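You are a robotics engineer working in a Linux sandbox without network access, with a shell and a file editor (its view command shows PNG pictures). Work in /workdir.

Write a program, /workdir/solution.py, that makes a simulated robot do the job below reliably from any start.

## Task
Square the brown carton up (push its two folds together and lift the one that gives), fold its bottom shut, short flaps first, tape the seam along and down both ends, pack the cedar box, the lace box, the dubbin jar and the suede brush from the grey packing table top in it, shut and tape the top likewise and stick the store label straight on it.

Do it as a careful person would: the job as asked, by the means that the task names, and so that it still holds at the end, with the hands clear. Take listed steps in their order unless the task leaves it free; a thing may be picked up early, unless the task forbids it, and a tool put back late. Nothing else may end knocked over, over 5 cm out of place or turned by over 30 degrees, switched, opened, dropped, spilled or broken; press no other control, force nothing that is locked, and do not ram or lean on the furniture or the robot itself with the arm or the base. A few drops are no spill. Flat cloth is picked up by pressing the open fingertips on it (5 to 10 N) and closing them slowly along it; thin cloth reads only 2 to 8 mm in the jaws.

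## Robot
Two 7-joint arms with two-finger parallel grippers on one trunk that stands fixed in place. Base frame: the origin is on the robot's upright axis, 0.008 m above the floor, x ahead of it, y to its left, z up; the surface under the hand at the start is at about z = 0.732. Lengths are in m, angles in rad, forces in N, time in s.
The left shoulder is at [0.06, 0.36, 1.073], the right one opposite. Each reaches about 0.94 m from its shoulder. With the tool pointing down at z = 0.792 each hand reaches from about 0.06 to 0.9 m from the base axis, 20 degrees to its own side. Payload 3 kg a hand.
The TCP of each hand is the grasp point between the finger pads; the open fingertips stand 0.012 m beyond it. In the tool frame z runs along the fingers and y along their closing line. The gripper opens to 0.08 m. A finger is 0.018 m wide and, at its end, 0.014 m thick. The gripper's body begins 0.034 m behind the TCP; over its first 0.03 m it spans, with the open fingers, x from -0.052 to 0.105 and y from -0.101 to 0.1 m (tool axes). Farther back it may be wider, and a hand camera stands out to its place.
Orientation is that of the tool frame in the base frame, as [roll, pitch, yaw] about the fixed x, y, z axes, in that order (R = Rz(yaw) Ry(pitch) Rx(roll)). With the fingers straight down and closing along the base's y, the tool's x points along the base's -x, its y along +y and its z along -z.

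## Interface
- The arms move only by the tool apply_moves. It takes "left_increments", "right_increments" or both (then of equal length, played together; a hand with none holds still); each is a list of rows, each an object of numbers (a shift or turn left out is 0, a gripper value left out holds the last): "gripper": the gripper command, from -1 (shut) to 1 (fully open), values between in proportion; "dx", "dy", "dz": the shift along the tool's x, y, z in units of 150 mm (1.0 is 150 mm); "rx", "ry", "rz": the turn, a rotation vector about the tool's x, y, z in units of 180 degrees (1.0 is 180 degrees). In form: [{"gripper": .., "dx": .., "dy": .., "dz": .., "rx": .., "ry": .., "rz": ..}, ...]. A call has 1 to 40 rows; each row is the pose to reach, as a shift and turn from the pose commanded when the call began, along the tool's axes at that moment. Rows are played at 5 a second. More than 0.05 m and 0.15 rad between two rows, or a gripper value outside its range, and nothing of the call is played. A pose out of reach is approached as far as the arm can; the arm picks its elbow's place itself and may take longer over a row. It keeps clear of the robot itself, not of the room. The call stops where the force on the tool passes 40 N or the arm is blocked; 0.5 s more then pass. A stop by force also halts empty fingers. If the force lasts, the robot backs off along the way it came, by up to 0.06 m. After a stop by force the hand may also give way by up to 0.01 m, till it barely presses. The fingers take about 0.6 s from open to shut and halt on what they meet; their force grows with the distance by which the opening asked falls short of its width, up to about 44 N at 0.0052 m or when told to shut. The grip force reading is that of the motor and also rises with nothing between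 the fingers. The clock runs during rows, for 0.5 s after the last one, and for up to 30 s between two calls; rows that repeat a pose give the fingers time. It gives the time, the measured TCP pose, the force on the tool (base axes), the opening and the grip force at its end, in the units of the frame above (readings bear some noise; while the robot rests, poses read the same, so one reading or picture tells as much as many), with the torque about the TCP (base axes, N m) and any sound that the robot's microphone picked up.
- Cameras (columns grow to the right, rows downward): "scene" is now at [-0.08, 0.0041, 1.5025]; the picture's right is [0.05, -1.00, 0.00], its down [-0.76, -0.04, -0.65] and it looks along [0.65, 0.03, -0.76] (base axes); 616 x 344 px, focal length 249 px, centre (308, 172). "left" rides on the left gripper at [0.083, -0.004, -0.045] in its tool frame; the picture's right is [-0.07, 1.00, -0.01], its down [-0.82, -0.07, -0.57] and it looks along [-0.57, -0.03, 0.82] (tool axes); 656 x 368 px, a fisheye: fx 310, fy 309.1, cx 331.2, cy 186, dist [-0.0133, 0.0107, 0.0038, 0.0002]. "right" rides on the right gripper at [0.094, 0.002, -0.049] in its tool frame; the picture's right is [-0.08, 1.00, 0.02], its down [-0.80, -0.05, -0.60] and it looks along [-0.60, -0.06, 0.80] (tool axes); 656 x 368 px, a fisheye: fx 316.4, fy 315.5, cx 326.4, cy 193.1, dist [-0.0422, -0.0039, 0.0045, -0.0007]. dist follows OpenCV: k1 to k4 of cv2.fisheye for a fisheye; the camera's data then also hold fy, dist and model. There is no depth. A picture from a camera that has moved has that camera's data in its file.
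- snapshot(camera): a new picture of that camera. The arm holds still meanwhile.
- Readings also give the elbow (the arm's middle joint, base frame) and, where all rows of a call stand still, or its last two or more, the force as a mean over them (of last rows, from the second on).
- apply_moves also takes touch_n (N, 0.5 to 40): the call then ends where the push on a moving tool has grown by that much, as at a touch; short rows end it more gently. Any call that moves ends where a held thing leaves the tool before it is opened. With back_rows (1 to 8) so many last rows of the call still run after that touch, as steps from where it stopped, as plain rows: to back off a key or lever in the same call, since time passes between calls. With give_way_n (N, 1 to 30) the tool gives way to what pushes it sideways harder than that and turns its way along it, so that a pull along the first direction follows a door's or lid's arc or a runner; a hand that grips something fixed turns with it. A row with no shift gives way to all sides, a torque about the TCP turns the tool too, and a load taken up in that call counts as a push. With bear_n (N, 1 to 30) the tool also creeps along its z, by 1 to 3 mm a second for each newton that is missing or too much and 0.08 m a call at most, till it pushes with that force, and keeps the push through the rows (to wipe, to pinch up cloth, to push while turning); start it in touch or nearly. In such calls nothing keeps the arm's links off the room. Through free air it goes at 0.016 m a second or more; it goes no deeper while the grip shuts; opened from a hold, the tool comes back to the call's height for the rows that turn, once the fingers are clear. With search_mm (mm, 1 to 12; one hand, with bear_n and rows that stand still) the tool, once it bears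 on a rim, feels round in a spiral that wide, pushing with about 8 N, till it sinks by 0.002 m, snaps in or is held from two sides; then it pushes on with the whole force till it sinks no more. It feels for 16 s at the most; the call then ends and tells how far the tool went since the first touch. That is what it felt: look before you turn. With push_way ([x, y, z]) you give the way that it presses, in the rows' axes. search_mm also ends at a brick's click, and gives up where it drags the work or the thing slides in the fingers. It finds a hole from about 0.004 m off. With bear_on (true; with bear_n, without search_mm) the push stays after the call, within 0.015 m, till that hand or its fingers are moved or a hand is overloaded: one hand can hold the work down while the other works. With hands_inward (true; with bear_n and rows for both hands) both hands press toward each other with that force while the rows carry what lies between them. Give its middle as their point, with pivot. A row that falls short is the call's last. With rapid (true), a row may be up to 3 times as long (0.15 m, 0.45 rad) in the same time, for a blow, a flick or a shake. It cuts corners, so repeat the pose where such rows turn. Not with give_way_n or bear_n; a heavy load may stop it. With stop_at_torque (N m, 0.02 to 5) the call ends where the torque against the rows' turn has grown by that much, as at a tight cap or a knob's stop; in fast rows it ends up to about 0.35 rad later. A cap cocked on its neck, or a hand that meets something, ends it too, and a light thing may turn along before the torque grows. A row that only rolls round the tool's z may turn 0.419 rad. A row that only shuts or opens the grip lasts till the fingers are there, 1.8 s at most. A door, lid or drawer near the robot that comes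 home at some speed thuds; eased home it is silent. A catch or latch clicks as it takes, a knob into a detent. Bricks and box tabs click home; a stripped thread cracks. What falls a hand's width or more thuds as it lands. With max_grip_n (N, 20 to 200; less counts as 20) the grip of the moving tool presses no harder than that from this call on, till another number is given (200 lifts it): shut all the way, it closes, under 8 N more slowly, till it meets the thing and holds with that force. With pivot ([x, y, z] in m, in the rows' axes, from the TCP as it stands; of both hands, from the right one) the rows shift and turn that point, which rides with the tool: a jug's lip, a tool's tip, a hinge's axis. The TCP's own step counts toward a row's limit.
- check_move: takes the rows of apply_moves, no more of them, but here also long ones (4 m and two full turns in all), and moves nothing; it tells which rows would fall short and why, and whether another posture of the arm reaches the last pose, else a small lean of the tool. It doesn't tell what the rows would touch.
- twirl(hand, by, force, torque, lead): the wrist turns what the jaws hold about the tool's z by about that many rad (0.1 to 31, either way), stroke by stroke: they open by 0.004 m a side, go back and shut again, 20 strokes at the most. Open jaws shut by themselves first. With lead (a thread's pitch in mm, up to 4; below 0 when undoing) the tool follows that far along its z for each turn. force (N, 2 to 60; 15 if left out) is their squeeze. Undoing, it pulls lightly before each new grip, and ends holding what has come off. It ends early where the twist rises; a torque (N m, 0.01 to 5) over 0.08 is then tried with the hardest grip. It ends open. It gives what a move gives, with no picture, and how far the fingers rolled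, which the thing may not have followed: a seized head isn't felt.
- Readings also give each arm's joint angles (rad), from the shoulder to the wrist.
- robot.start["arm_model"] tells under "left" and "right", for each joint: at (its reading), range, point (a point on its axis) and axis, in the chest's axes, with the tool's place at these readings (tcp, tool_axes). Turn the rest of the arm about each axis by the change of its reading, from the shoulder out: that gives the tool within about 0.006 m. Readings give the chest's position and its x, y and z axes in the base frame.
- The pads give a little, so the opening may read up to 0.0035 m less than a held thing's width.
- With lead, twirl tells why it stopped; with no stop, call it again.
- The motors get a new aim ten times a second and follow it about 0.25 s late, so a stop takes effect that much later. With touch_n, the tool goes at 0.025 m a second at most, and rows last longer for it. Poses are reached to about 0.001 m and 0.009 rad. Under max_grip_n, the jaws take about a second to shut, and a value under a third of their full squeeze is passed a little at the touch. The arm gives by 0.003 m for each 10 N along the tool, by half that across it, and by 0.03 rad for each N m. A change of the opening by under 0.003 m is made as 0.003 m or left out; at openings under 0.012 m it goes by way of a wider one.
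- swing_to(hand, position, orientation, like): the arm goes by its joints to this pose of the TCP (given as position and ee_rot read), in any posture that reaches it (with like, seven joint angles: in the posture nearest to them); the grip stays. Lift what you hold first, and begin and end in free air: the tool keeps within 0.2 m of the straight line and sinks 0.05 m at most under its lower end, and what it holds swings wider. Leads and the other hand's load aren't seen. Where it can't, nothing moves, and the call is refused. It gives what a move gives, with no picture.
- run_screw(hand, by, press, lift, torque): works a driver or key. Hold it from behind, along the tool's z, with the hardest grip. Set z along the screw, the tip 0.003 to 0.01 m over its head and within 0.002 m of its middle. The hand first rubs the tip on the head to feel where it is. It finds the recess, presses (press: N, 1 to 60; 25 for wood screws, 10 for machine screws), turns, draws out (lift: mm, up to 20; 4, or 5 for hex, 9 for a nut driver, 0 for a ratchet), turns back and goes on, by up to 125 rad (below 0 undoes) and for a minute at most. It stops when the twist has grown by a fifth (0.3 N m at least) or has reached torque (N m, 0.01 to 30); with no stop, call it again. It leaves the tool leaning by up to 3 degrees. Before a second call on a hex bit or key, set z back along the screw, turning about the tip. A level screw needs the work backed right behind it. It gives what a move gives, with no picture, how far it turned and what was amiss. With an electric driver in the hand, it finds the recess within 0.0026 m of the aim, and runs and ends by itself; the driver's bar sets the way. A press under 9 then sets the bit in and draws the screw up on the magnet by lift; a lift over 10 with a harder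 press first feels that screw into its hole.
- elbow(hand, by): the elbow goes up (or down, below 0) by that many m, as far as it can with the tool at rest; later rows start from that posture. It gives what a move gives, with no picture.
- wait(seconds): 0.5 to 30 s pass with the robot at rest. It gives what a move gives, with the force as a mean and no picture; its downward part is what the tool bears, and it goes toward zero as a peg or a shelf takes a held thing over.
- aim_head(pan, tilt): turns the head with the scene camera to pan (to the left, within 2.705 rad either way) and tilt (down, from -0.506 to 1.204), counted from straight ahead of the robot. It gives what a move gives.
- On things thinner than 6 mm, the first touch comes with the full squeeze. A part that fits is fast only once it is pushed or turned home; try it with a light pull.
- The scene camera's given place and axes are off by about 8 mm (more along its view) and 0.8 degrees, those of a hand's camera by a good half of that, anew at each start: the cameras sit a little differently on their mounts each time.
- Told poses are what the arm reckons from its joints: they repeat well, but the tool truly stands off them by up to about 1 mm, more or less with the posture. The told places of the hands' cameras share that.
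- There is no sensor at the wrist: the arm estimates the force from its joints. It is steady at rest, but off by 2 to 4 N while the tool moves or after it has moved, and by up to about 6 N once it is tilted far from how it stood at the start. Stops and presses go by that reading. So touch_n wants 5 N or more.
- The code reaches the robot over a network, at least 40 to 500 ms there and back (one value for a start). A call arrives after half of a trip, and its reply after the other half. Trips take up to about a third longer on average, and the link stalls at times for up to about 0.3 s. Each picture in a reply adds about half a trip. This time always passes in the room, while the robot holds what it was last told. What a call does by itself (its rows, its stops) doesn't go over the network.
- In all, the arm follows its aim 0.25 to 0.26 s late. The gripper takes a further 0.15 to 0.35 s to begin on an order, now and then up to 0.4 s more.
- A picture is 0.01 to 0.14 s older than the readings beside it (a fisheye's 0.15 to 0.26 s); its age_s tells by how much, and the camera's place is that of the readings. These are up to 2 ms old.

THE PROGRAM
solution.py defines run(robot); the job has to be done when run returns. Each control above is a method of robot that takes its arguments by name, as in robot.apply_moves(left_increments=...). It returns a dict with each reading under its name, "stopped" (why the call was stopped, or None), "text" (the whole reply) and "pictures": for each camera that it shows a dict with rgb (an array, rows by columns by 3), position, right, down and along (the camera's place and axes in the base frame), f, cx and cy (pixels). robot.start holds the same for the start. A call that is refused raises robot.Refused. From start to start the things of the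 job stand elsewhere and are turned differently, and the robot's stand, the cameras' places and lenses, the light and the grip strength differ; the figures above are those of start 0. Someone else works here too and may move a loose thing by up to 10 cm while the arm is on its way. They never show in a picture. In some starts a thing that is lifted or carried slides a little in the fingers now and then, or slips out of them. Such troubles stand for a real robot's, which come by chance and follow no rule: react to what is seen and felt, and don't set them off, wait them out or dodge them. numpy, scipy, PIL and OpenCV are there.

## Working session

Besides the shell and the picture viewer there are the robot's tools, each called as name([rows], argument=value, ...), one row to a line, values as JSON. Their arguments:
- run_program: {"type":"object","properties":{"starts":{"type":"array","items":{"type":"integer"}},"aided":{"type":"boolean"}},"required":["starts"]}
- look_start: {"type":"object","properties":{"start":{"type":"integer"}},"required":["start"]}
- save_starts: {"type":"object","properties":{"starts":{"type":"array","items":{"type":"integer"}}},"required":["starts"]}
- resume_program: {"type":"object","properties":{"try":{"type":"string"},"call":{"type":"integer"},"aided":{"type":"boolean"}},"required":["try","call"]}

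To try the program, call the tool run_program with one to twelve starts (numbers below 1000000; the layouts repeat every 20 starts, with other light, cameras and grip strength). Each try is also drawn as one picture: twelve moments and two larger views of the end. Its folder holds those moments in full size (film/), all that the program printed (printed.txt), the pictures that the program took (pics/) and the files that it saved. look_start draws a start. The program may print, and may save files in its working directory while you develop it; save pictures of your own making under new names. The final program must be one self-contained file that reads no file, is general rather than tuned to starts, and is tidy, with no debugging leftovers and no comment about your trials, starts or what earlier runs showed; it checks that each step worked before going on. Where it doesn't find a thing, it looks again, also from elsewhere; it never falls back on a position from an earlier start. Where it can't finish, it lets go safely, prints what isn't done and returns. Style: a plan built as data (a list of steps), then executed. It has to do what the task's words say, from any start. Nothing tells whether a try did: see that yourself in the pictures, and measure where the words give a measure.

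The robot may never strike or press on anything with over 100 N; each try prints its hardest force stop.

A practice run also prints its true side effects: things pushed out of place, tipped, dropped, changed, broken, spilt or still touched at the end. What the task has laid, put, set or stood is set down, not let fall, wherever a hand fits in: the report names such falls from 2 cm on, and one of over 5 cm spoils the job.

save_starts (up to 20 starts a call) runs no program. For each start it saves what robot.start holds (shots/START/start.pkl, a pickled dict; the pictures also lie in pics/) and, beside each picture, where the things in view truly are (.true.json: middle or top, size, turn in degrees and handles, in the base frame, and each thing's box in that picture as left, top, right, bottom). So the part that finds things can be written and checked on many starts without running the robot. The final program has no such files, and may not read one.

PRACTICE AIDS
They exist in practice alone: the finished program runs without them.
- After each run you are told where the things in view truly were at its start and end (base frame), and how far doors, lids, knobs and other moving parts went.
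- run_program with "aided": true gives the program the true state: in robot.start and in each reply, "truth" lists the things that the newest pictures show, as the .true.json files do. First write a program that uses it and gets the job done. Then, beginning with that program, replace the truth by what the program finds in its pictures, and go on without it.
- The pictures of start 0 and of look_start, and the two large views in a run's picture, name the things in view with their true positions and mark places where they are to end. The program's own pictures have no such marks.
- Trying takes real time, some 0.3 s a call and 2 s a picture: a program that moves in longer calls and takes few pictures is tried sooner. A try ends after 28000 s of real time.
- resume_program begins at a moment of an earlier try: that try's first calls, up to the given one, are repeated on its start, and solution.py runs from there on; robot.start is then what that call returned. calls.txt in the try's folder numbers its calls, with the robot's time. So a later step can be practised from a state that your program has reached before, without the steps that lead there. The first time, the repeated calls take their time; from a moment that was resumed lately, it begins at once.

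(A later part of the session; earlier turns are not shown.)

```bash
cd /workdir; python3 -c "
from PIL import Image
ims=[Image.open(f'shots/{s}/pics/000_scene.png').crop((130,40,490,240)).resize((720,400),Image.LANCZOS) for s in range(8)]
W=Image.new('RGB',(1440,1600))
for i,im in enumerate(ims): W.paste(im,((i%2)*720,(i//2)*400))
W.save('/tmp/a.png')
Image.open('shots/0/pics/000_right.png').resize((1312,736),Image.LANCZOS).save('/tmp/b.png')
"
python3 -c "
import json
for s in range(20):
    d={}
    for c in ['scene','right','left']:
        for t in json.load(open(f'shots/{s}/pics/000_{c}.true.json'))['things']: d[t['name']]=t
    print(s)
    for k,t in d.items():
        if 'size' in t: print('   ',k,t.get('centre',t.get('top')),t['size'],t['yaw'],t.get('tilt'),t.get('foot_top_z'),t.get('handles',''))
    print('   ',[k.replace('brown carton ','') for k in d if 'size' not in d[k]])
"
```

```text
0
    brown carton [0.487, 0.106, 0.734] [0.22, 0.101, 0.004] -2.0 0 [0.732, 0.735] 
    cedar box [0.541, 0.416, 0.75] [0.1, 0.05, 0.036] -110.0 0 [0.732, 0.768] 
    brown carton inside [0.485, 0.061, 0.81] [0.208, 0.138] -2.0 None None 
    lace box [0.725, 0.322, 0.745] [0.095, 0.04, 0.026] -136.0 0 [0.732, 0.758] 
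    dubbin jar [0.53, 0.291, 0.754] [0.052, 0.052, 0.044] -115.0 0 [0.732, 0.776] 
    suede brush [0.418, 0.425, 0.748] [0.11, 0.036, 0.032] 98.0 0 [0.732, 0.764] 
    store label [0.503, -0.375, 0.807] [0.06, 0.09, 0.0] -97.0 0 [0.806, 0.808] 
    red tape gun [0.563, -0.223, 0.761] [0.307, 0.125, 0.058] -9.0 0 [0.732, 0.79] [[0.467, -0.225, 0.761]]
    ['left top flap', 'front top flap', 'left bottom flap', 'front bottom flap', 'back top flap', 'left wall', 'back bottom flap', 'back wall']
1
    brown carton [0.515, 0.169, 0.734] [0.22, 0.101, 0.004] -74.0 0 [0.732, 0.735] 
    cedar box [0.598, 0.547, 0.75] [0.1, 0.05, 0.036] 110.0 0 [0.732, 0.768] 
    brown carton inside [0.472, 0.157, 0.81] [0.208, 0.138] -74.0 None None 
    lace box [0.615, 0.388, 0.745] [0.095, 0.04, 0.026] 10.0 0 [0.732, 0.758] 
    dubbin jar [0.738, 0.258, 0.754] [0.052, 0.052, 0.044] 43.0 0 [0.732, 0.776] 
    suede brush [0.496, 0.493, 0.748] [0.11, 0.036, 0.032] -139.0 0 [0.732, 0.764] 
    store label [0.676, -0.384, 0.807] [0.06, 0.09, 0.0] -62.0 0 [0.806, 0.808] 
    red tape gun [0.684, -0.185, 0.761] [0.307, 0.125, 0.058] -5.0 0 [0.732, 0.79] [[0.589, -0.195, 0.761]]
    ['back bottom flap', 'back wall', 'back top flap', 'left bottom flap', 'left wall', 'front bottom flap', 'left top flap', 'front top flap']
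2
    brown carton [0.48, 0.045, 0.747] [0.22, 0.101, 0.004] -123.0 0 [0.746, 0.749] 
    cedar box [0.675, 0.282, 0.764] [0.1, 0.05, 0.036] -102.0 0 [0.746, 0.782] 
    brown carton inside [0.442, 0.069, 0.824] [0.208, 0.138] -123.0 None None 
    lace box [0.53, 0.223, 0.759] [0.095, 0.04, 0.026] 180.0 0 [0.746, 0.772] 
    dubbin jar [0.372, 0.351, 0.768] [0.052, 0.052, 0.044] 45.0 0 [0.746, 0.79] 
    suede brush [0.531, 0.36, 0.762] [0.11, 0.036, 0.032] 37.0 0 [0.746, 0.778] 
    store label [0.419, -0.533, 0.821] [0.06, 0.09, 0.0] -97.0 0 [0.82, 0.822] 
    leaflet [0.757, -0.116, 0.878] [0.42, 0.193, 0.265] -107.0 0 [0.746, 1.011] 
    red tape gun [0.412, -0.326, 0.775] [0.307, 0.125, 0.058] -23.0 0 [0.746, 0.804] [[0.319, -0.306, 0.775]]
    ['back top flap', 'front top flap', 'back wall', 'left top flap', 'left bottom flap', 'left wall', 'front bottom flap']
3
    cedar box [0.641, 0.515, 0.763] [0.1, 0.05, 0.036] -10.0 0 [0.745, 0.781] 
    brown carton inside [0.641, 0.315, 0.823] [0.208, 0.138] -173.0 None None 
    lace box [0.527, 0.458, 0.758] [0.095, 0.04, 0.026] -99.0 0 [0.745, 0.771] 
    dubbin jar [0.558, 0.667, 0.767] [0.052, 0.052, 0.044] 76.0 0 [0.745, 0.789] 
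    suede brush [0.43, 0.589, 0.761] [0.11, 0.036, 0.032] -93.0 0 [0.745, 0.777] 
    store label [0.671, -0.254, 0.82] [0.06, 0.09, 0.0] -76.0 0 [0.819, 0.821] 
    red tape gun [0.643, -0.103, 0.774] [0.307, 0.125, 0.058] 24.0 0 [0.745, 0.803] [[0.565, -0.157, 0.774]]
    label feeder [0.708, -0.245, 0.782] [0.12, 0.118, 0.075] -76.0 0 [0.745, 0.82] 
    ['back top flap', 'front top flap', 'left top flap', 'back wall', 'right wall', 'left wall', 'back bottom flap', 'front bottom flap']
4
    brown carton [0.541, 0.052, 0.745] [0.22, 0.101, 0.004] -94.0 0 [0.744, 0.747] 
    cedar box [0.621, 0.44, 0.762] [0.1, 0.05, 0.036] -30.0 0 [0.744, 0.78] 
    brown carton inside [0.496, 0.055, 0.822] [0.208, 0.138] -94.0 None None 
    lace box [0.639, 0.25, 0.757] [0.095, 0.04, 0.026] 108.0 0 [0.744, 0.77] 
    dubbin jar [0.483, 0.305, 0.766] [0.052, 0.052, 0.044] 76.0 0 [0.744, 0.788] 
    suede brush [0.473, 0.403, 0.76] [0.11, 0.036, 0.032] 45.0 0 [0.744, 0.776] 
    store label [0.487, -0.475, 0.819] [0.06, 0.09, 0.0] -104.0 0 [0.818, 0.82] 
    red tape gun [0.549, -0.292, 0.773] [0.307, 0.125, 0.058] 2.0 0 [0.744, 0.802] [[0.456, -0.313, 0.773]]
    ['back bottom flap', 'back wall', 'front bottom flap', 'back top flap', 'left bottom flap', 'left wall', 'front top flap', 'left top flap']
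5
    brown carton [0.548, -0.058, 0.749] [0.22, 0.101, 0.004] -100.0 0 [0.748, 0.751] 
    cedar box [0.643, 0.218, 0.766] [0.1, 0.05, 0.036] -43.0 0 [0.748, 0.784] 
    brown carton inside [0.504, -0.051, 0.826] [0.208, 0.138] -100.0 None None 
    lace box [0.763, 0.099, 0.761] [0.095, 0.04, 0.026] 171.0 0 [0.748, 0.774] 
    dubbin jar [0.72, -0.095, 0.77] [0.052, 0.052, 0.044] 149.0 0 [0.748, 0.792] 
    suede brush [0.448, 0.3, 0.764] [0.11, 0.036, 0.032] 90.0 0 [0.748, 0.78] 
    store label [0.446, -0.568, 0.823] [0.06, 0.09, 0.0] -100.0 0 [0.822, 0.823] 
    red tape gun [0.501, -0.417, 0.777] [0.307, 0.125, 0.058] 13.0 0 [0.748, 0.806] [[0.414, -0.455, 0.777]]
    label feeder [0.483, -0.575, 0.785] [0.12, 0.118, 0.075] -100.0 0 [0.748, 0.823] 
    store box lid [0.804, -0.616, 0.874] [0.31, 0.24, 0.025] -91.0 0 [0.862, 0.887] 
    ['back top flap', 'back wall', 'back bottom flap', 'front top flap', 'left top flap', 'left wall']
6
    brown carton [0.548, 0.187, 0.738] [0.22, 0.101, 0.004] -57.0 0 [0.736, 0.74] 
    cedar box [0.695, 0.505, 0.754] [0.1, 0.05, 0.036] 167.0 0 [0.736, 0.772] 
    brown carton inside [0.511, 0.163, 0.815] [0.208, 0.138] -57.0 None None 
    lace box [0.595, 0.401, 0.749] [0.095, 0.04, 0.026] -108.0 0 [0.736, 0.762] 
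    dubbin jar [0.546, 0.496, 0.758] [0.052, 0.052, 0.044] -147.0 0 [0.736, 0.78] 
    suede brush [0.726, 0.332, 0.752] [0.11, 0.036, 0.032] -126.0 0 [0.736, 0.768] 
    store label [0.635, -0.396, 0.811] [0.06, 0.09, 0.0] -46.0 0 [0.81, 0.812] 
    red tape gun [0.695, -0.15, 0.765] [0.307, 0.125, 0.058] -33.0 0 [0.736, 0.794] [[0.608, -0.113, 0.765]]
    ['back bottom flap', 'back wall', 'front bottom flap', 'back top flap', 'left bottom flap', 'left wall', 'left top flap', 'front top flap']
7
    brown carton [0.619, 0.074, 0.738] [0.22, 0.101, 0.004] -108.0 0 [0.736, 0.74] 
    cedar box [0.618, 0.253, 0.754] [0.1, 0.05, 0.036] -11.0 0 [0.736, 0.772] 
    brown carton inside [0.577, 0.088, 0.815] [0.208, 0.138] -108.0 None None 
    lace box [0.812, 0.264, 0.749] [0.095, 0.04, 0.026] 60.0 0 [0.736, 0.762] 
    dubbin jar [0.523, 0.325, 0.758] [0.052, 0.052, 0.044] -73.0 0 [0.736, 0.781] 
    suede brush [0.61, 0.429, 0.752] [0.11, 0.036, 0.032] 66.0 0 [0.736, 0.768] 
    store label [0.693, -0.465, 0.811] [0.06, 0.09, 0.0] -92.0 0 [0.81, 0.812] 
    red tape gun [0.63, -0.315, 0.765] [0.307, 0.125, 0.058] 35.0 0 [0.736, 0.794] [[0.563, -0.384, 0.765]]
    ['back wall', 'back top flap', 'back bottom flap', 'front top flap', 'front bottom flap', 'left wall', 'left top flap', 'left bottom flap']
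8
    brown carton [0.602, 0.133, 0.74] [0.22, 0.101, 0.004] -74.0 0 [0.738, 0.742] 
    cedar box [0.63, 0.483, 0.756] [0.1, 0.05, 0.036] -44.0 0 [0.738, 0.774] 
    brown carton inside [0.559, 0.12, 0.817] [0.208, 0.138] -74.0 None None 
    lace box [0.551, 0.3, 0.751] [0.095, 0.04, 0.026] -3.0 0 [0.738, 0.764] 
    dubbin jar [0.431, 0.359, 0.76] [0.052, 0.052, 0.044] -13.0 0 [0.738, 0.783] 
    suede brush [0.504, 0.526, 0.754] [0.11, 0.036, 0.032] -8.0 0 [0.738, 0.77] 
    store label [0.522, -0.356, 0.813] [0.06, 0.09, 0.0] -101.0 0 [0.812, 0.814] 
    red tape gun [0.572, -0.191, 0.767] [0.307, 0.125, 0.058] -13.0 0 [0.738, 0.796] [[0.477, -0.186, 0.767]]
    ['back bottom flap', 'front bottom flap', 'left bottom flap', 'back wall', 'left wall', 'back top flap']
9
    brown carton [0.39, 0.039, 0.735] [0.22, 0.101, 0.004] -78.0 0 [0.733, 0.737] 
    cedar box [0.634, 0.083, 0.751] [0.1, 0.05, 0.036] 39.0 0 [0.733, 0.769] 
    brown carton inside [0.346, 0.03, 0.812] [0.208, 0.138] -78.0 None None 
    lace box [0.626, 0.29, 0.746] [0.095, 0.04, 0.026] 1.0 0 [0.733, 0.759] 
    dubbin jar [0.602, -0.054, 0.755] [0.052, 0.052, 0.044] -179.0 0 [0.733, 0.778] 
    suede brush [0.462, 0.365, 0.749] [0.11, 0.036, 0.032] -175.0 0 [0.733, 0.765] 
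    store label [0.467, -0.526, 0.808] [0.06, 0.09, 0.0] -121.0 0 [0.807, 0.809] 
    red tape gun [0.517, -0.351, 0.762] [0.307, 0.125, 0.058] -29.0 0 [0.733, 0.791] [[0.427, -0.321, 0.762]]
    store box lid [0.867, 0.328, 0.86] [0.31, 0.24, 0.025] -92.0 0 [0.847, 0.872] 
    store box [0.867, 0.328, 0.801] [0.302, 0.232, 0.136] -92.0 0 [0.733, 0.869] 
    ['back top flap', 'back wall', 'back bottom flap', 'front top flap', 'left top flap', 'left wall']
10
    brown carton [0.682, -0.005, 0.743] [0.22, 0.101, 0.004] -80.0 0 [0.741, 0.744] 
    cedar box [0.776, 0.306, 0.759] [0.1, 0.05, 0.036] 116.0 0 [0.741, 0.777] 
    brown carton inside [0.638, -0.013, 0.819] [0.208, 0.138] -80.0 None None 
    lace box [0.758, 0.187, 0.754] [0.095, 0.04, 0.026] 65.0 0 [0.741, 0.767] 
    dubbin jar [0.613, 0.173, 0.763] [0.052, 0.052, 0.044] 160.0 0 [0.741, 0.785] 
    suede brush [0.601, 0.36, 0.757] [0.11, 0.036, 0.032] -104.0 0 [0.741, 0.773] 
    store label [0.571, -0.542, 0.816] [0.06, 0.09, 0.0] -97.0 0 [0.815, 0.817] 
    red tape gun [0.681, -0.378, 0.77] [0.307, 0.125, 0.058] -14.0 0 [0.741, 0.799] [[0.586, -0.371, 0.77]]
    ['left bottom flap', 'back bottom flap', 'left wall', 'front bottom flap', 'back wall', 'left top flap', 'front top flap']
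11
    brown carton [0.451, 0.145, 0.746] [0.22, 0.101, 0.004] -98.0 0 [0.744, 0.748] 
    cedar box [0.512, 0.431, 0.762] [0.1, 0.05, 0.036] -165.0 0 [0.744, 0.78] 
    brown carton inside [0.406, 0.151, 0.823] [0.208, 0.138] -98.0 None None 
    lace box [0.611, 0.337, 0.757] [0.095, 0.04, 0.026] 40.0 0 [0.744, 0.77] 
    dubbin jar [0.469, 0.33, 0.767] [0.052, 0.052, 0.044] -58.0 0 [0.744, 0.789] 
    suede brush [0.721, 0.472, 0.76] [0.11, 0.036, 0.032] -84.0 0 [0.744, 0.776] 
    store label [0.523, -0.374, 0.819] [0.06, 0.09, 0.0] -116.0 0 [0.819, 0.82] 
    leaflet [0.886, 0.03, 0.877] [0.42, 0.193, 0.265] -82.0 0 [0.744, 1.01] 
    red tape gun [0.551, -0.207, 0.773] [0.307, 0.125, 0.058] -17.0 0 [0.744, 0.802] [[0.456, -0.197, 0.773]]
    store box lid [0.856, -0.367, 0.871] [0.31, 0.24, 0.025] -88.0 0 [0.858, 0.883] 
    ['back top flap', 'front top flap', 'back wall', 'left top flap', 'left bottom flap', 'left wall']
12
    cedar box [0.682, 0.476, 0.76] [0.1, 0.05, 0.036] 164.0 0 [0.742, 0.778] 
    brown carton inside [0.675, 0.138, 0.82] [0.208, 0.138] -95.0 None None 
    lace box [0.671, 0.33, 0.755] [0.095, 0.04, 0.026] -168.0 0 [0.742, 0.768] 
    dubbin jar [0.519, 0.325, 0.764] [0.052, 0.052, 0.044] 5.0 0 [0.742, 0.786] 
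    suede brush [0.545, 0.449, 0.758] [0.11, 0.036, 0.032] -54.0 0 [0.742, 0.774] 
    store label [0.863, -0.385, 0.817] [0.06, 0.09, 0.0] -73.0 0 [0.816, 0.818] 
    red tape gun [0.781, -0.235, 0.771] [0.307, 0.125, 0.058] 31.0 0 [0.742, 0.8] [[0.709, -0.298, 0.771]]
    label feeder [0.899, -0.374, 0.779] [0.12, 0.118, 0.075] -73.0 0 [0.742, 0.817] 
    ['right bottom flap', 'back wall', 'back bottom flap', 'back top flap', 'front bottom flap', 'front top flap', 'left bottom flap', 'left wall']
13
    brown carton [0.45, 0.117, 0.746] [0.22, 0.101, 0.004] -69.0 0 [0.745, 0.748] 
    cedar box [0.622, 0.55, 0.763] [0.1, 0.05, 0.036] -12.0 0 [0.745, 0.781] 
    brown carton inside [0.408, 0.101, 0.823] [0.208, 0.138] -69.0 None None 
    lace box [0.605, 0.301, 0.758] [0.095, 0.04, 0.026] 87.0 0 [0.745, 0.771] 
    dubbin jar [0.514, 0.465, 0.767] [0.052, 0.052, 0.044] 62.0 0 [0.745, 0.789] 
    suede brush [0.454, 0.321, 0.761] [0.11, 0.036, 0.032] 11.0 0 [0.745, 0.777] 
    store label [0.644, -0.357, 0.82] [0.06, 0.09, 0.0] -73.0 0 [0.819, 0.821] 
    red tape gun [0.512, -0.213, 0.774] [0.307, 0.125, 0.058] 14.0 0 [0.745, 0.803] [[0.426, -0.252, 0.774]]
    ['back wall', 'back top flap', 'back bottom flap', 'front top flap', 'left top flap', 'left wall', 'front bottom flap', 'left bottom flap']
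14
    brown carton [0.674, 0.004, 0.739] [0.22, 0.101, 0.004] -76.0 0 [0.737, 0.74] 
    cedar box [0.731, 0.35, 0.755] [0.1, 0.05, 0.036] 171.0 0 [0.737, 0.773] 
    brown carton inside [0.631, -0.007, 0.815] [0.208, 0.138] -76.0 None None 
    lace box [0.765, 0.243, 0.75] [0.095, 0.04, 0.026] 123.0 0 [0.737, 0.763] 
    dubbin jar [0.424, 0.099, 0.759] [0.052, 0.052, 0.044] -125.0 0 [0.737, 0.781] 
    suede brush [0.583, 0.23, 0.753] [0.11, 0.036, 0.032] -171.0 0 [0.737, 0.769] 
    store label [0.383, -0.528, 0.812] [0.06, 0.09, 0.0] -118.0 0 [0.811, 0.813] 
    red tape gun [0.55, -0.37, 0.766] [0.307, 0.125, 0.058] -44.0 0 [0.737, 0.795] [[0.471, -0.316, 0.766]]
    ['back bottom flap', 'back wall', 'left bottom flap', 'left wall', 'front bottom flap', 'left top flap', 'back top flap', 'front top flap']
15
    brown carton [0.592, 0.039, 0.742] [0.22, 0.101, 0.004] -52.0 0 [0.741, 0.744] 
    cedar box [0.571, 0.498, 0.759] [0.1, 0.05, 0.036] -10.0 0 [0.741, 0.777] 
    brown carton inside [0.557, 0.012, 0.819] [0.208, 0.138] -52.0 None None 
    lace box [0.783, 0.421, 0.754] [0.095, 0.04, 0.026] 18.0 0 [0.741, 0.767] 
    dubbin jar [0.655, 0.27, 0.763] [0.052, 0.052, 0.044] 43.0 0 [0.741, 0.785] 
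    suede brush [0.56, 0.288, 0.757] [0.11, 0.036, 0.032] -93.0 0 [0.741, 0.773] 
    store label [0.51, -0.435, 0.816] [0.06, 0.09, 0.0] -95.0 0 [0.815, 0.816] 
    red tape gun [0.526, -0.265, 0.77] [0.307, 0.125, 0.058] 5.0 0 [0.741, 0.799] [[0.435, -0.291, 0.77]]
    ['back bottom flap', 'back wall', 'front bottom flap', 'left bottom flap', 'back top flap', 'left wall', 'front top flap', 'left top flap']
16
    brown carton [0.573, 0.106, 0.75] [0.22, 0.101, 0.004] -81.0 0 [0.748, 0.752] 
    cedar box [0.597, 0.357, 0.766] [0.1, 0.05, 0.036] -94.0 0 [0.748, 0.784] 
    brown carton inside [0.529, 0.099, 0.827] [0.208, 0.138] -81.0 None None 
    lace box [0.707, 0.281, 0.761] [0.095, 0.04, 0.026] -54.0 0 [0.748, 0.774] 
    dubbin jar [0.385, 0.531, 0.77] [0.052, 0.052, 0.044] -122.0 0 [0.748, 0.793] 
    suede brush [0.428, 0.329, 0.764] [0.11, 0.036, 0.032] 116.0 0 [0.748, 0.78] 
    store label [0.609, -0.449, 0.823] [0.06, 0.09, 0.0] -43.0 0 [0.822, 0.824] 
    red tape gun [0.638, -0.219, 0.777] [0.307, 0.125, 0.058] -6.0 0 [0.748, 0.806] [[0.543, -0.227, 0.777]]
    ['back bottom flap', 'back wall', 'front bottom flap', 'back top flap', 'left bottom flap', 'left wall', 'front top flap', 'left top flap']
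17
    brown carton [0.483, 0.14, 0.742] [0.22, 0.101, 0.004] -59.0 0 [0.74, 0.743] 
    cedar box [0.546, 0.498, 0.758] [0.1, 0.05, 0.036] 119.0 0 [0.74, 0.776] 
    brown carton inside [0.445, 0.117, 0.818] [0.208, 0.138] -59.0 None None 
    lace box [0.603, 0.29, 0.753] [0.095, 0.04, 0.026] -81.0 0 [0.74, 0.766] 
    dubbin jar [0.379, 0.342, 0.762] [0.052, 0.052, 0.044] -137.0 0 [0.74, 0.784] 
    suede brush [0.295, 0.463, 0.756] [0.11, 0.036, 0.032] -48.0 0 [0.74, 0.772] 
    store label [0.609, -0.397, 0.815] [0.06, 0.09, 0.0] -50.0 0 [0.814, 0.816] 
    leaflet [0.794, 0.154, 0.873] [0.42, 0.193, 0.265] -79.0 0 [0.74, 1.005] 
    red tape gun [0.541, -0.203, 0.769] [0.307, 0.125, 0.058] 4.0 0 [0.74, 0.798] [[0.449, -0.227, 0.769]]
    ['back wall', 'back top flap', 'back bottom flap', 'front top flap', 'left wall', 'left top flap', 'front bottom flap']
18
    cedar box [0.501, 0.753, 0.75] [0.1, 0.05, 0.036] 26.0 0 [0.732, 0.768] 
    brown carton inside [0.562, 0.342, 0.81] [0.208, 0.138] -67.0 None None 
    lace box [0.61, 0.561, 0.745] [0.095, 0.04, 0.026] -102.0 0 [0.732, 0.758] 
    dubbin jar [0.422, 0.525, 0.754] [0.052, 0.052, 0.044] -81.0 0 [0.732, 0.776] 
    suede brush [0.36, 0.639, 0.748] [0.11, 0.036, 0.032] 148.0 0 [0.732, 0.764] 
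    store label [0.725, -0.202, 0.807] [0.06, 0.09, 0.0] -43.0 0 [0.806, 0.808] 
    red tape gun [0.625, 0.023, 0.761] [0.307, 0.125, 0.058] -8.0 0 [0.732, 0.79] [[0.53, 0.019, 0.761]]
    label feeder [0.751, -0.175, 0.769] [0.12, 0.118, 0.075] -43.0 0 [0.732, 0.807] 
    ['back bottom flap', 'left bottom flap', 'front bottom flap', 'left wall', 'back wall', 'left top flap', 'back top flap', 'front top flap']
19
    brown carton [0.515, -0.057, 0.733] [0.22, 0.101, 0.004] -128.0 0 [0.731, 0.735] 
    cedar box [0.574, 0.293, 0.749] [0.1, 0.05, 0.036] -7.0 0 [0.731, 0.767] 
    brown carton inside [0.48, -0.029, 0.81] [0.208, 0.138] -128.0 None None 
    lace box [0.488, 0.208, 0.744] [0.095, 0.04, 0.026] 69.0 0 [0.731, 0.757] 
    dubbin jar [0.722, 0.308, 0.753] [0.052, 0.052, 0.044] -48.0 0 [0.731, 0.776] 
    suede brush [0.718, 0.129, 0.747] [0.11, 0.036, 0.032] 91.0 0 [0.731, 0.763] 
    store label [0.46, -0.544, 0.806] [0.06, 0.09, 0.0] -97.0 0 [0.805, 0.807] 
    red tape gun [0.474, -0.357, 0.76] [0.307, 0.125, 0.058] -14.0 0 [0.731, 0.789] [[0.379, -0.352, 0.76]]
    leaflet [0.89, -0.165, 0.864] [0.42, 0.193, 0.265] -91.0 0 [0.731, 0.996] 
    ['front top flap', 'back top flap', 'left top flap', 'back wall', 'left wall', 'left bottom flap', 'front bottom flap']
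```

View /tmp/a.png

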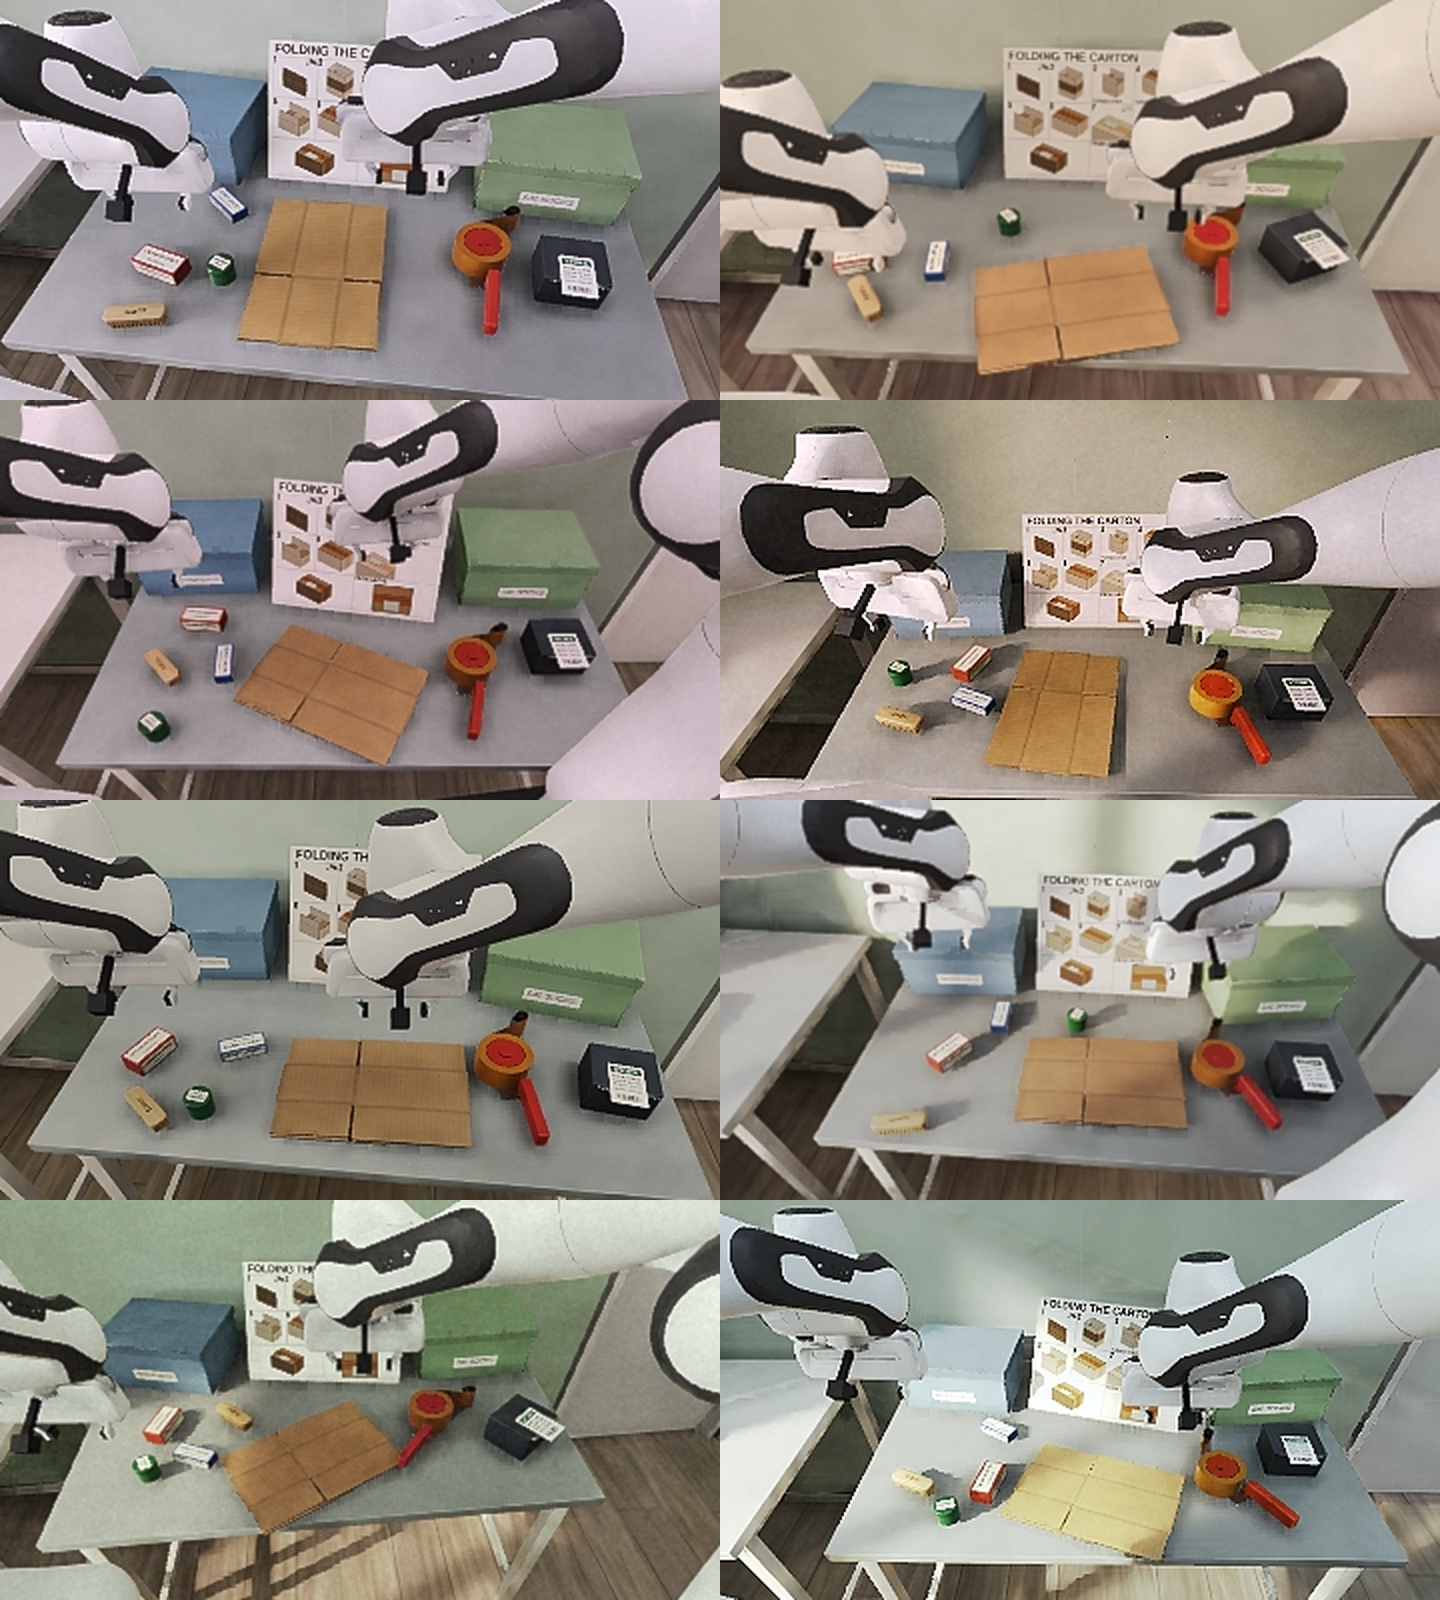

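View /tmp/b.png

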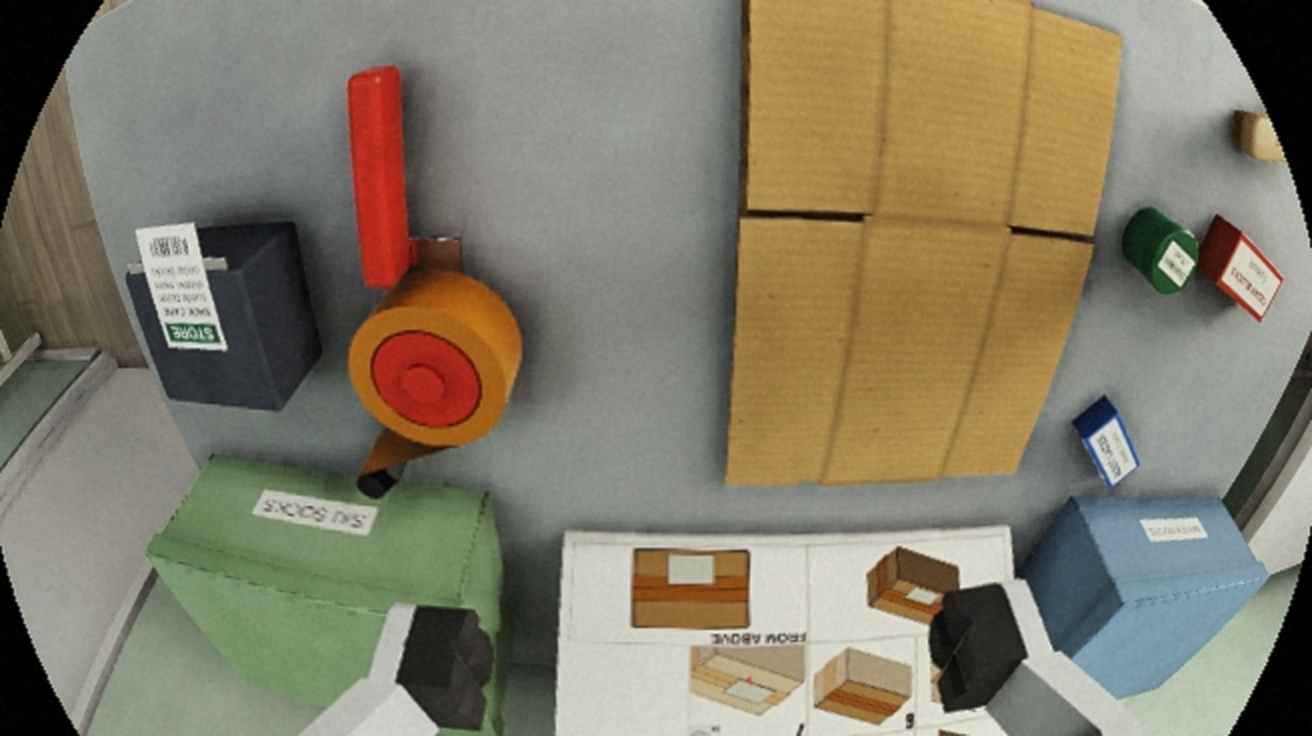

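```bash
mkdir -p /workdir/dev && cd /workdir/dev && cat > lib0.py <<'EOF'
import numpy as np, cv2, json, pickle
from scipy.spatial.transform import Rotation as Rot, Slerp
np.set_printoptions(precision=4, suppress=True, linewidth=160)
X, Y, Z = np.eye(3)
def unit(v):
    v = np.asarray(v, float); return v / np.linalg.norm(v)
def rot(axis, deg): return Rot.from_rotvec(unit(axis) * np.radians(deg)).as_matrix()
def frame(z, y=None, x=None):
    z = unit(z)
    if y is not None:
        y = unit(np.asarray(y, float) - np.dot(y, z) * z); x = np.cross(y, z)
    else:
        x = unit(np.asarray(x, float) - np.dot(x, z) * z); y = np.cross(z, x)
    return np.column_stack([x, y, z])
DOWN = frame(-Z, y=Y)
class Bot:
    def __init__(s, robot):
        s.r = robot; s.last = robot.start; s.cmd = {}; s.grip = {}; s.n = 0
        for h in ('left', 'right'): s.cmd[h] = s.pose(h)
    def pose(s, h):
        return np.array(s.last[h + '_position']), Rot.from_euler('xyz', s.last[h + '_ee_rot']).as_matrix()
    def note(s, o):
        s.last = {**s.last, **o}; return o
    def rows(s, paths, step=0.03, turn=0.12, hold=0):
        """paths: hand -> list of (p, R, grip)"""
        n = len(next(iter(paths.values())))
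        cur = {h: s.cmd[h] for h in paths}; out = {h: [] for h in paths}
        for i in range(n):
            k = 1
            for h in paths:
                p, R, g = paths[h][i]; p0, R0 = cur[h]
                k = max(k, int(np.ceil(np.linalg.norm(p - p0) / step - 1e-9)), int(np.ceil(Rot.from_matrix(R0.T @ R).magnitude() / turn - 1e-9)))
            for h in paths:
                p, R, g = paths[h][i]; p0, R0 = cur[h]; rv = Rot.from_matrix(R0.T @ R).as_rotvec()
                for j in range(1, k + 1):
                    out[h].append((p0 + (p - p0) * j / k, R0 @ Rot.from_rotvec(rv * j / k).as_matrix(), g))
                cur[h] = (p, R)
        for h in out: out[h] += [out[h][-1]] * hold
        return out
    def enc(s, h, rows):
        p0, R0 = s.cmd[h]; res = []
        for p, R, g in rows:
            d = R0.T @ (p - p0) / 0.15; r = Rot.from_matrix(R0.T @ R).as_rotvec() / np.pi
            row = dict(zip(('dx', 'dy', 'dz', 'rx', 'ry', 'rz'), map(float, [*d, *r])))
            if g is not None: row['gripper'] = float(np.clip(g / 0.04 - 1, -1, 1))
            res.append(row)
        return res
    def go(s, left=None, right=None, step=0.03, turn=0.12, hold=0, **kw):
        paths = {h: [(np.array(w[0], float), w[1], w[2] if len(w) > 2 else None) for w in p] for h, p in (('left', left), ('right', right)) if p is not None}
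        rows = s.rows(paths, step, turn, hold); n = len(next(iter(rows.values()))); i = 0
        while i < n:
            j = min(n, i + 40)
            while j > i + 1 and any(Rot.from_matrix(s.cmd[h][1].T @ r[1]).magnitude() > 2.9 for h in rows for r in rows[h][i:j]): j -= 1
            o = s.note(s.r.apply_moves(**{h + '_increments': s.enc(h, rows[h][i:j]) for h in rows}, **kw))
            for h in rows:
                s.cmd[h] = rows[h][j - 1][:2]
                p, R = s.pose(h)
                if o['stopped'] or np.linalg.norm(p - s.cmd[h][0]) > 0.012 or Rot.from_matrix(R.T @ s.cmd[h][1]).magnitude() > 0.08:
                    print('  !!', h, 'stopped', o['stopped'], 'err', p - s.cmd[h][0], round(Rot.from_matrix(R.T @ s.cmd[h][1]).magnitude(), 3), o['text'][:300].split('time_s')[0])
                    s.cmd[h] = (p, R)
            if o['stopped']: break
            i = j
        return o
    def swing(s, h, p, R, like=None):
        kw = {} if like is None else {'like': list(map(float, like))}
        o = s.note(s.r.swing_to(hand=h, position=list(map(float, p)), orientation=list(map(float, Rot.from_matrix(R).as_euler('xyz'))), **kw))
        s.cmd[h] = s.pose(h); return o
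    def snap(s, cam):
        return s.note(s.r.snapshot(camera=cam))['pictures'][cam]
    def show(s, tag=''):
        o = s.last
        print(f"[{tag}] t={o['time_s']}", *[f"{h[0]}: p={np.array(o[h+'_position'])} F={np.array(o[h+'_ft_force']).round(1)} w={o[h+'_gripper_width']}" for h in ('left', 'right')])
def truth(o):
    t = o['truth']
    if isinstance(t, dict): t = t.get('things', t)
    return {x['name']: x for x in t}
EOF
cat > e1.py <<'EOF'
def run(robot):
    b = Bot(robot)
    print(robot.start.keys()); print(type(robot.start['truth']), str(robot.start['truth'])[:600])
    print([m for m in dir(robot) if not m.startswith('_')])
    # leaflet
    o = b.go(right=[([0.60, 0.02, 0.98], rot(Y, -25) @ DOWN)])
    print(o['text']); print(o.keys(), o['pictures'].keys())
    b.snap('right')
    b.go(right=[([0.66, 0.05, 0.93], rot(Y, -40) @ DOWN)]); b.snap('right')
    b.go(right=[([0.68, 0.14, 0.97], rot(Y, -40) @ DOWN)]); b.snap('right')
    b.go(right=[([0.68, -0.04, 0.97], rot(Y, -40) @ DOWN)]); b.snap('right')
    b.go(right=[([0.55, -0.05, 0.97], DOWN)])
    # gun
    b.go(right=[([0.60, -0.22, 0.90], rot(Y, 25) @ DOWN)]); b.snap('right')
    b.go(right=[([0.68, -0.22, 0.87], rot(Y, 30) @ DOWN)]); b.snap('right')
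    b.go(right=[([0.60, -0.16, 0.86], rot(Z, -90) @ DOWN)]); b.snap('right')
    b.go(right=[([0.60, -0.13, 0.79], rot(Z, -90) @ rot(Y, -15) @ DOWN)]); b.snap('right')
    b.go(right=[([0.55, -0.2, 0.92], DOWN)])
    b.go(right=[([0.46, -0.38, 0.85], DOWN)]); b.snap('right')
    b.go(right=[([0.41, -0.36, 0.80], rot(Y, -20) @ DOWN)]); b.snap('right')
    b.go(right=[([0.41, -0.36, 0.95], DOWN)])
    b.go(right=[([0.60, -0.30, 0.88], rot(Z, 90) @ DOWN)]); b.snap('right')
    b.snap('scene')
EOF
cat lib0.py e1.py > ../solution.py
```

```text
(no output)
```

run_program(starts=[0], aided=true)

```text
start 0: the program ran to its end; ended at 31 s after 26 calls; force stops 0; side effects: none; picture: runs/002_start0/film.png
truly, at the start (base frame, m): brown carton middle [0.487, 0.106, 0.734], turned -2.0 degrees; cedar box middle [0.541, 0.416, 0.75], turned -110.0 degrees; brown carton inside top [0.485, 0.061, 0.81], turned -2.0 degrees; lace box middle [0.725, 0.322, 0.745], turned -136.0 degrees; dubbin jar middle [0.53, 0.291, 0.754], turned -115.0 degrees; suede brush middle [0.418, 0.425, 0.748], turned 98.0 degrees; store label middle [0.503, -0.375, 0.807], turned -97.0 degrees; brown carton left top flap middle [0.455, 0.192, 0.74], turned to 0.0 degrees (shut 90.0, open 0.0); brown carton front top flap middle [0.49, 0.194, 0.734], turned to 0.0 degrees (shut 90.0, open 0.0); brown carton left bottom flap middle [0.448, 0.022, 0.74], turned to 0.0 degrees (shut 90.0, open 0.0); brown carton front bottom flap middle [0.483, 0.017, 0.734], turned to 0.0 degrees (shut 90.0, open 0.0); brown carton back top flap middle [0.64, 0.188, 0.743], turned to 0.0 degrees (shut 90.0, open 0.0); brown carton left wall middle [0.452, 0.107, 0.74], turned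 to 2.0 degrees (shut 90.0, open 0.0); brown carton back bottom flap middle [0.633, 0.01, 0.743], turned to 0.0 degrees (shut 90.0, open 0.0); red tape gun middle [0.563, -0.223, 0.761], turned -9.0 degrees; brown carton back wall middle [0.636, 0.099, 0.743], turned to 178.0 degrees (shut 90.0, open 0.0)
truly, at the end (base frame, m): brown carton middle [0.487, 0.106, 0.734], turned -2.0 degrees; cedar box middle [0.541, 0.416, 0.75], turned -110.0 degrees; brown carton inside top [0.485, 0.061, 0.81], turned -2.0 degrees; lace box middle [0.725, 0.322, 0.745], turned -136.0 degrees; dubbin jar middle [0.53, 0.291, 0.754], turned -115.0 degrees; suede brush middle [0.418, 0.425, 0.748], turned 98.0 degrees; store label middle [0.503, -0.375, 0.807], turned -97.0 degrees; red tape gun middle [0.563, -0.223, 0.761], turned -9.0 degrees; label feeder middle [0.54, -0.38, 0.769], turned -97.0 degrees; store box lid middle [0.846, -0.39, 0.858], turned -98.0 degrees; brown carton left top flap middle [0.455, 0.192, 0.74], turned to 0.0 degrees (shut 90.0, open 0.0); store box middle [0.846, -0.39, 0.8], turned -98.0 degrees; brown carton front top flap middle [0.49, 0.194, 0.734], turned to 0.0 degrees (shut 90.0, open 0.0); brown carton back top flap middle [0.64, 0.188, 0.743], turned to 0.0 degrees (shut 90.0, open 0.0); brown carton left wall middle [0.452, 0.107, 0.74], turned to 2.0 degrees (shut 90.0, open 0.0); brown carton back bottom flap middle [0.633, 0.01, 0.743], turned to 0.0 degrees (shut 90.0, open 0.0)
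truly, parts that move: brown carton left top flap turns from 90 (shut) to 0 (open) degrees: 0 at the start, 0 to 0 on the way, 0 at the end; brown carton front top flap turns from 90 (shut) to 0 (open) degrees: 0 at the start, 0 to 0 on the way, 0 at the end; brown carton left bottom flap turns from 90 (shut) to 0 (open) degrees: 0 at the start, 0 to 0 on the way, 0 at the end; brown carton front bottom flap turns from 90 (shut) to 0 (open) degrees: 0 at the start, 0 to 0 on the way, 0 at the end; brown carton back top flap turns from 90 (shut) to 0 (open) degrees: 0 at the start, 0 to 0 on the way, 0 at the end; brown carton left wall turns from 90 (shut) to 0 (open) degrees: 2 at the start, 2 to 2 on the way, 2 at the end; brown carton back bottom flap turns from 90 (shut) to 0 (open) degrees: 0 at the start, 0 to 0 on the way, 0 at the end; brown carton back wall turns from 90 (shut) to 0 (open) degrees: 178 at the start, 178 to 178 on the way, 178 at the end
dict_keys(['stopped', 'text', 'time_s', 'left_position', 'left_ee_rot', 'left_ft_force', 'left_moment', 'left_gripper_width', 'left_grasp_force', 'left_joint angles', 'left_elbow', 'right_position', 'right_ee_rot', 'right_ft_force', 'right_moment', 'right_gripper_width', 'right_grasp_force', 'right_joint angles', 'right_elbow', 'chest position', 'chest axes', 'head pan, tilt', 'truth', 'pictures', 'arm_model'])
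<class 'list'> [{'name': 'brown carton', 'centre': [0.487, 0.106, 0.734], 'size': [0.22, 0.101, 0.004], 'yaw': -2.0, 'tilt': 0, 'foot_top_z': [0.732, 0.735]}, {'name': 'cedar box', 'centre': [0.541, 0.416, 0.75], 'size': [0.1, 0.05, 0.036], 'yaw': -110.0, 'tilt': 0, 'foot_top_z': [0.732, 0.768]}, {'name': 'brown carton inside', 'top': [0.485, 0.061, 0.81], 'size': [0.208, 0.138], 'yaw': -2.0}, {'name': 'lace box', 'centre': [0.725, 0.322, 0.745], 'size': [0.095, 0.04, 0.026], 'yaw': -136.0, 'tilt': 0, 'foot_top_z': [0.732, 0.758]}, {'name': 'dubbin jar', 'centre': [0.53, 0.291, 0.754], 'size': [0.052, 0.052,
['Refused', 'start']
time_s: 1.8
left_position: [0.4838, 0.3421, 0.9732]
left_ee_rot: [-3.142, 0.0, -3.142]
left_ft_force: [0.2, -0.1, -0.2]
left_moment: [-0.09, 0.04, 0.0]
left_gripper_width: 0.0801
left_grasp_force: 0.0
left_joint angles: [0.031, -0.223, 0.01, 2.599, 0.003, 0.766, 0.04]
left_elbow: [0.0699, 0.3589, 1.399]
right_position: [0.5999, 0.02, 0.9799]
right_ee_rot: [3.142, 0.433, 3.14]
right_ft_force: [0.7, -0.9, 0.7]
right_moment: [0.18, -0.15, 0.02]
right_gripper_width: 0.0801
right_grasp_force: 0.1
right_joint angles: [0.59, 0.311, 0.045, 2.004, -0.539, 0.536, 1.061]
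right_elbow: [0.203, -0.2591, 1.3488]
right joints allow a turn about the tool's z of: [1.047, -4.887]
chest position: [-0.0002, -0.0001, 1.0733]
chest axes: [[1.0, 0.0, 0.0001], [0.0, 1.0, 0.0001], [-0.0001, -0.0001, 1.0]]
head pan, tilt: [0.049, 0.867]
dict_keys(['stopped', 'text', 'time_s', 'left_position', 'left_ee_rot', 'left_ft_force', 'left_moment', 'left_gripper_width', 'left_grasp_force', 'left_joint angles', 'left_elbow', 'right_position', 'right_ee_rot', 'right_ft_force', 'right_moment', 'right_gripper_width', 'right_grasp_force', 'right_joint angles', 'right_elbow', "right joints allow a turn about the tool's z of", 'chest position', 'chest axes', 'head pan, tilt', 'truth', 'pictures']) dict_keys([])
```

```bash
cd /workdir; ls -R runs/002_start0 | head -70; cat runs/002_start0/calls.txt | cut -c1-200 | head -8
cat > dev/m.py <<'EOF'
#!/usr/bin/env python3
"""m.py out cols scale files... : montage"""
import sys
from PIL import Image, ImageDraw
out, cols, sc = sys.argv[1], int(sys.argv[2]), float(sys.argv[3])
fs = sys.argv[4:]
ims = [Image.open(f).convert('RGB') for f in fs]
ims = [im.resize((int(im.width*sc), int(im.height*sc)), Image.LANCZOS) for im in ims]
w = max(i.width for i in ims); h = max(i.height for i in ims)
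W = Image.new('RGB', (w*cols, h*((len(ims)+cols-1)//cols)))
for i, im in enumerate(ims):
    ImageDraw.Draw(im).text((3, 3), fs[i].split('/')[-1], fill=(255, 255, 0))
    W.paste(im, ((i % cols)*w, (i//cols)*h))
W.save(out)
EOF
chmod +x dev/m.py; P=runs/002_start0/pics; F=($(ls $P/*right.png)); dev/m.py /tmp/a.png 2 1.3 ${F[@]:0:4}; dev/m.py /tmp/b.png 2 1.3 ${F[@]:4:8}
```

```text
runs/002_start0:
calls.txt
film
film.png
pics
printed.txt
solution.py

runs/002_start0/film:
00_0s.png
01_6s.png
02_6s.png
03_12s.png
04_17s.png
05_17s.png
06_23s.png
07_23s.png
08_31s.png
09_31s.png
10_31s.png
11_31s.png

runs/002_start0/pics:
000_left.json
000_left.png
000_right.json
000_right.png
000_scene.json
000_scene.png
002_right.json
002_right.png
004_right.json
004_right.png
006_right.json
006_right.png
009_right.json
009_right.png
012_right.json
012_right.png
015_right.json
015_right.png
017_right.json
017_right.png
020_right.json
020_right.png
024_right.json
024_right.png
026_right.json
026_right.png
030_right.json
030_right.png
031_scene.json
031_scene.png
1 1.8 s apply_moves
2 1.8 s snapshot
3 3.0 s apply_moves
4 3.0 s snapshot
5 4.6 s apply_moves
6 4.6 s snapshot
7 6.4 s apply_moves
8 6.5 s snapshot
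```

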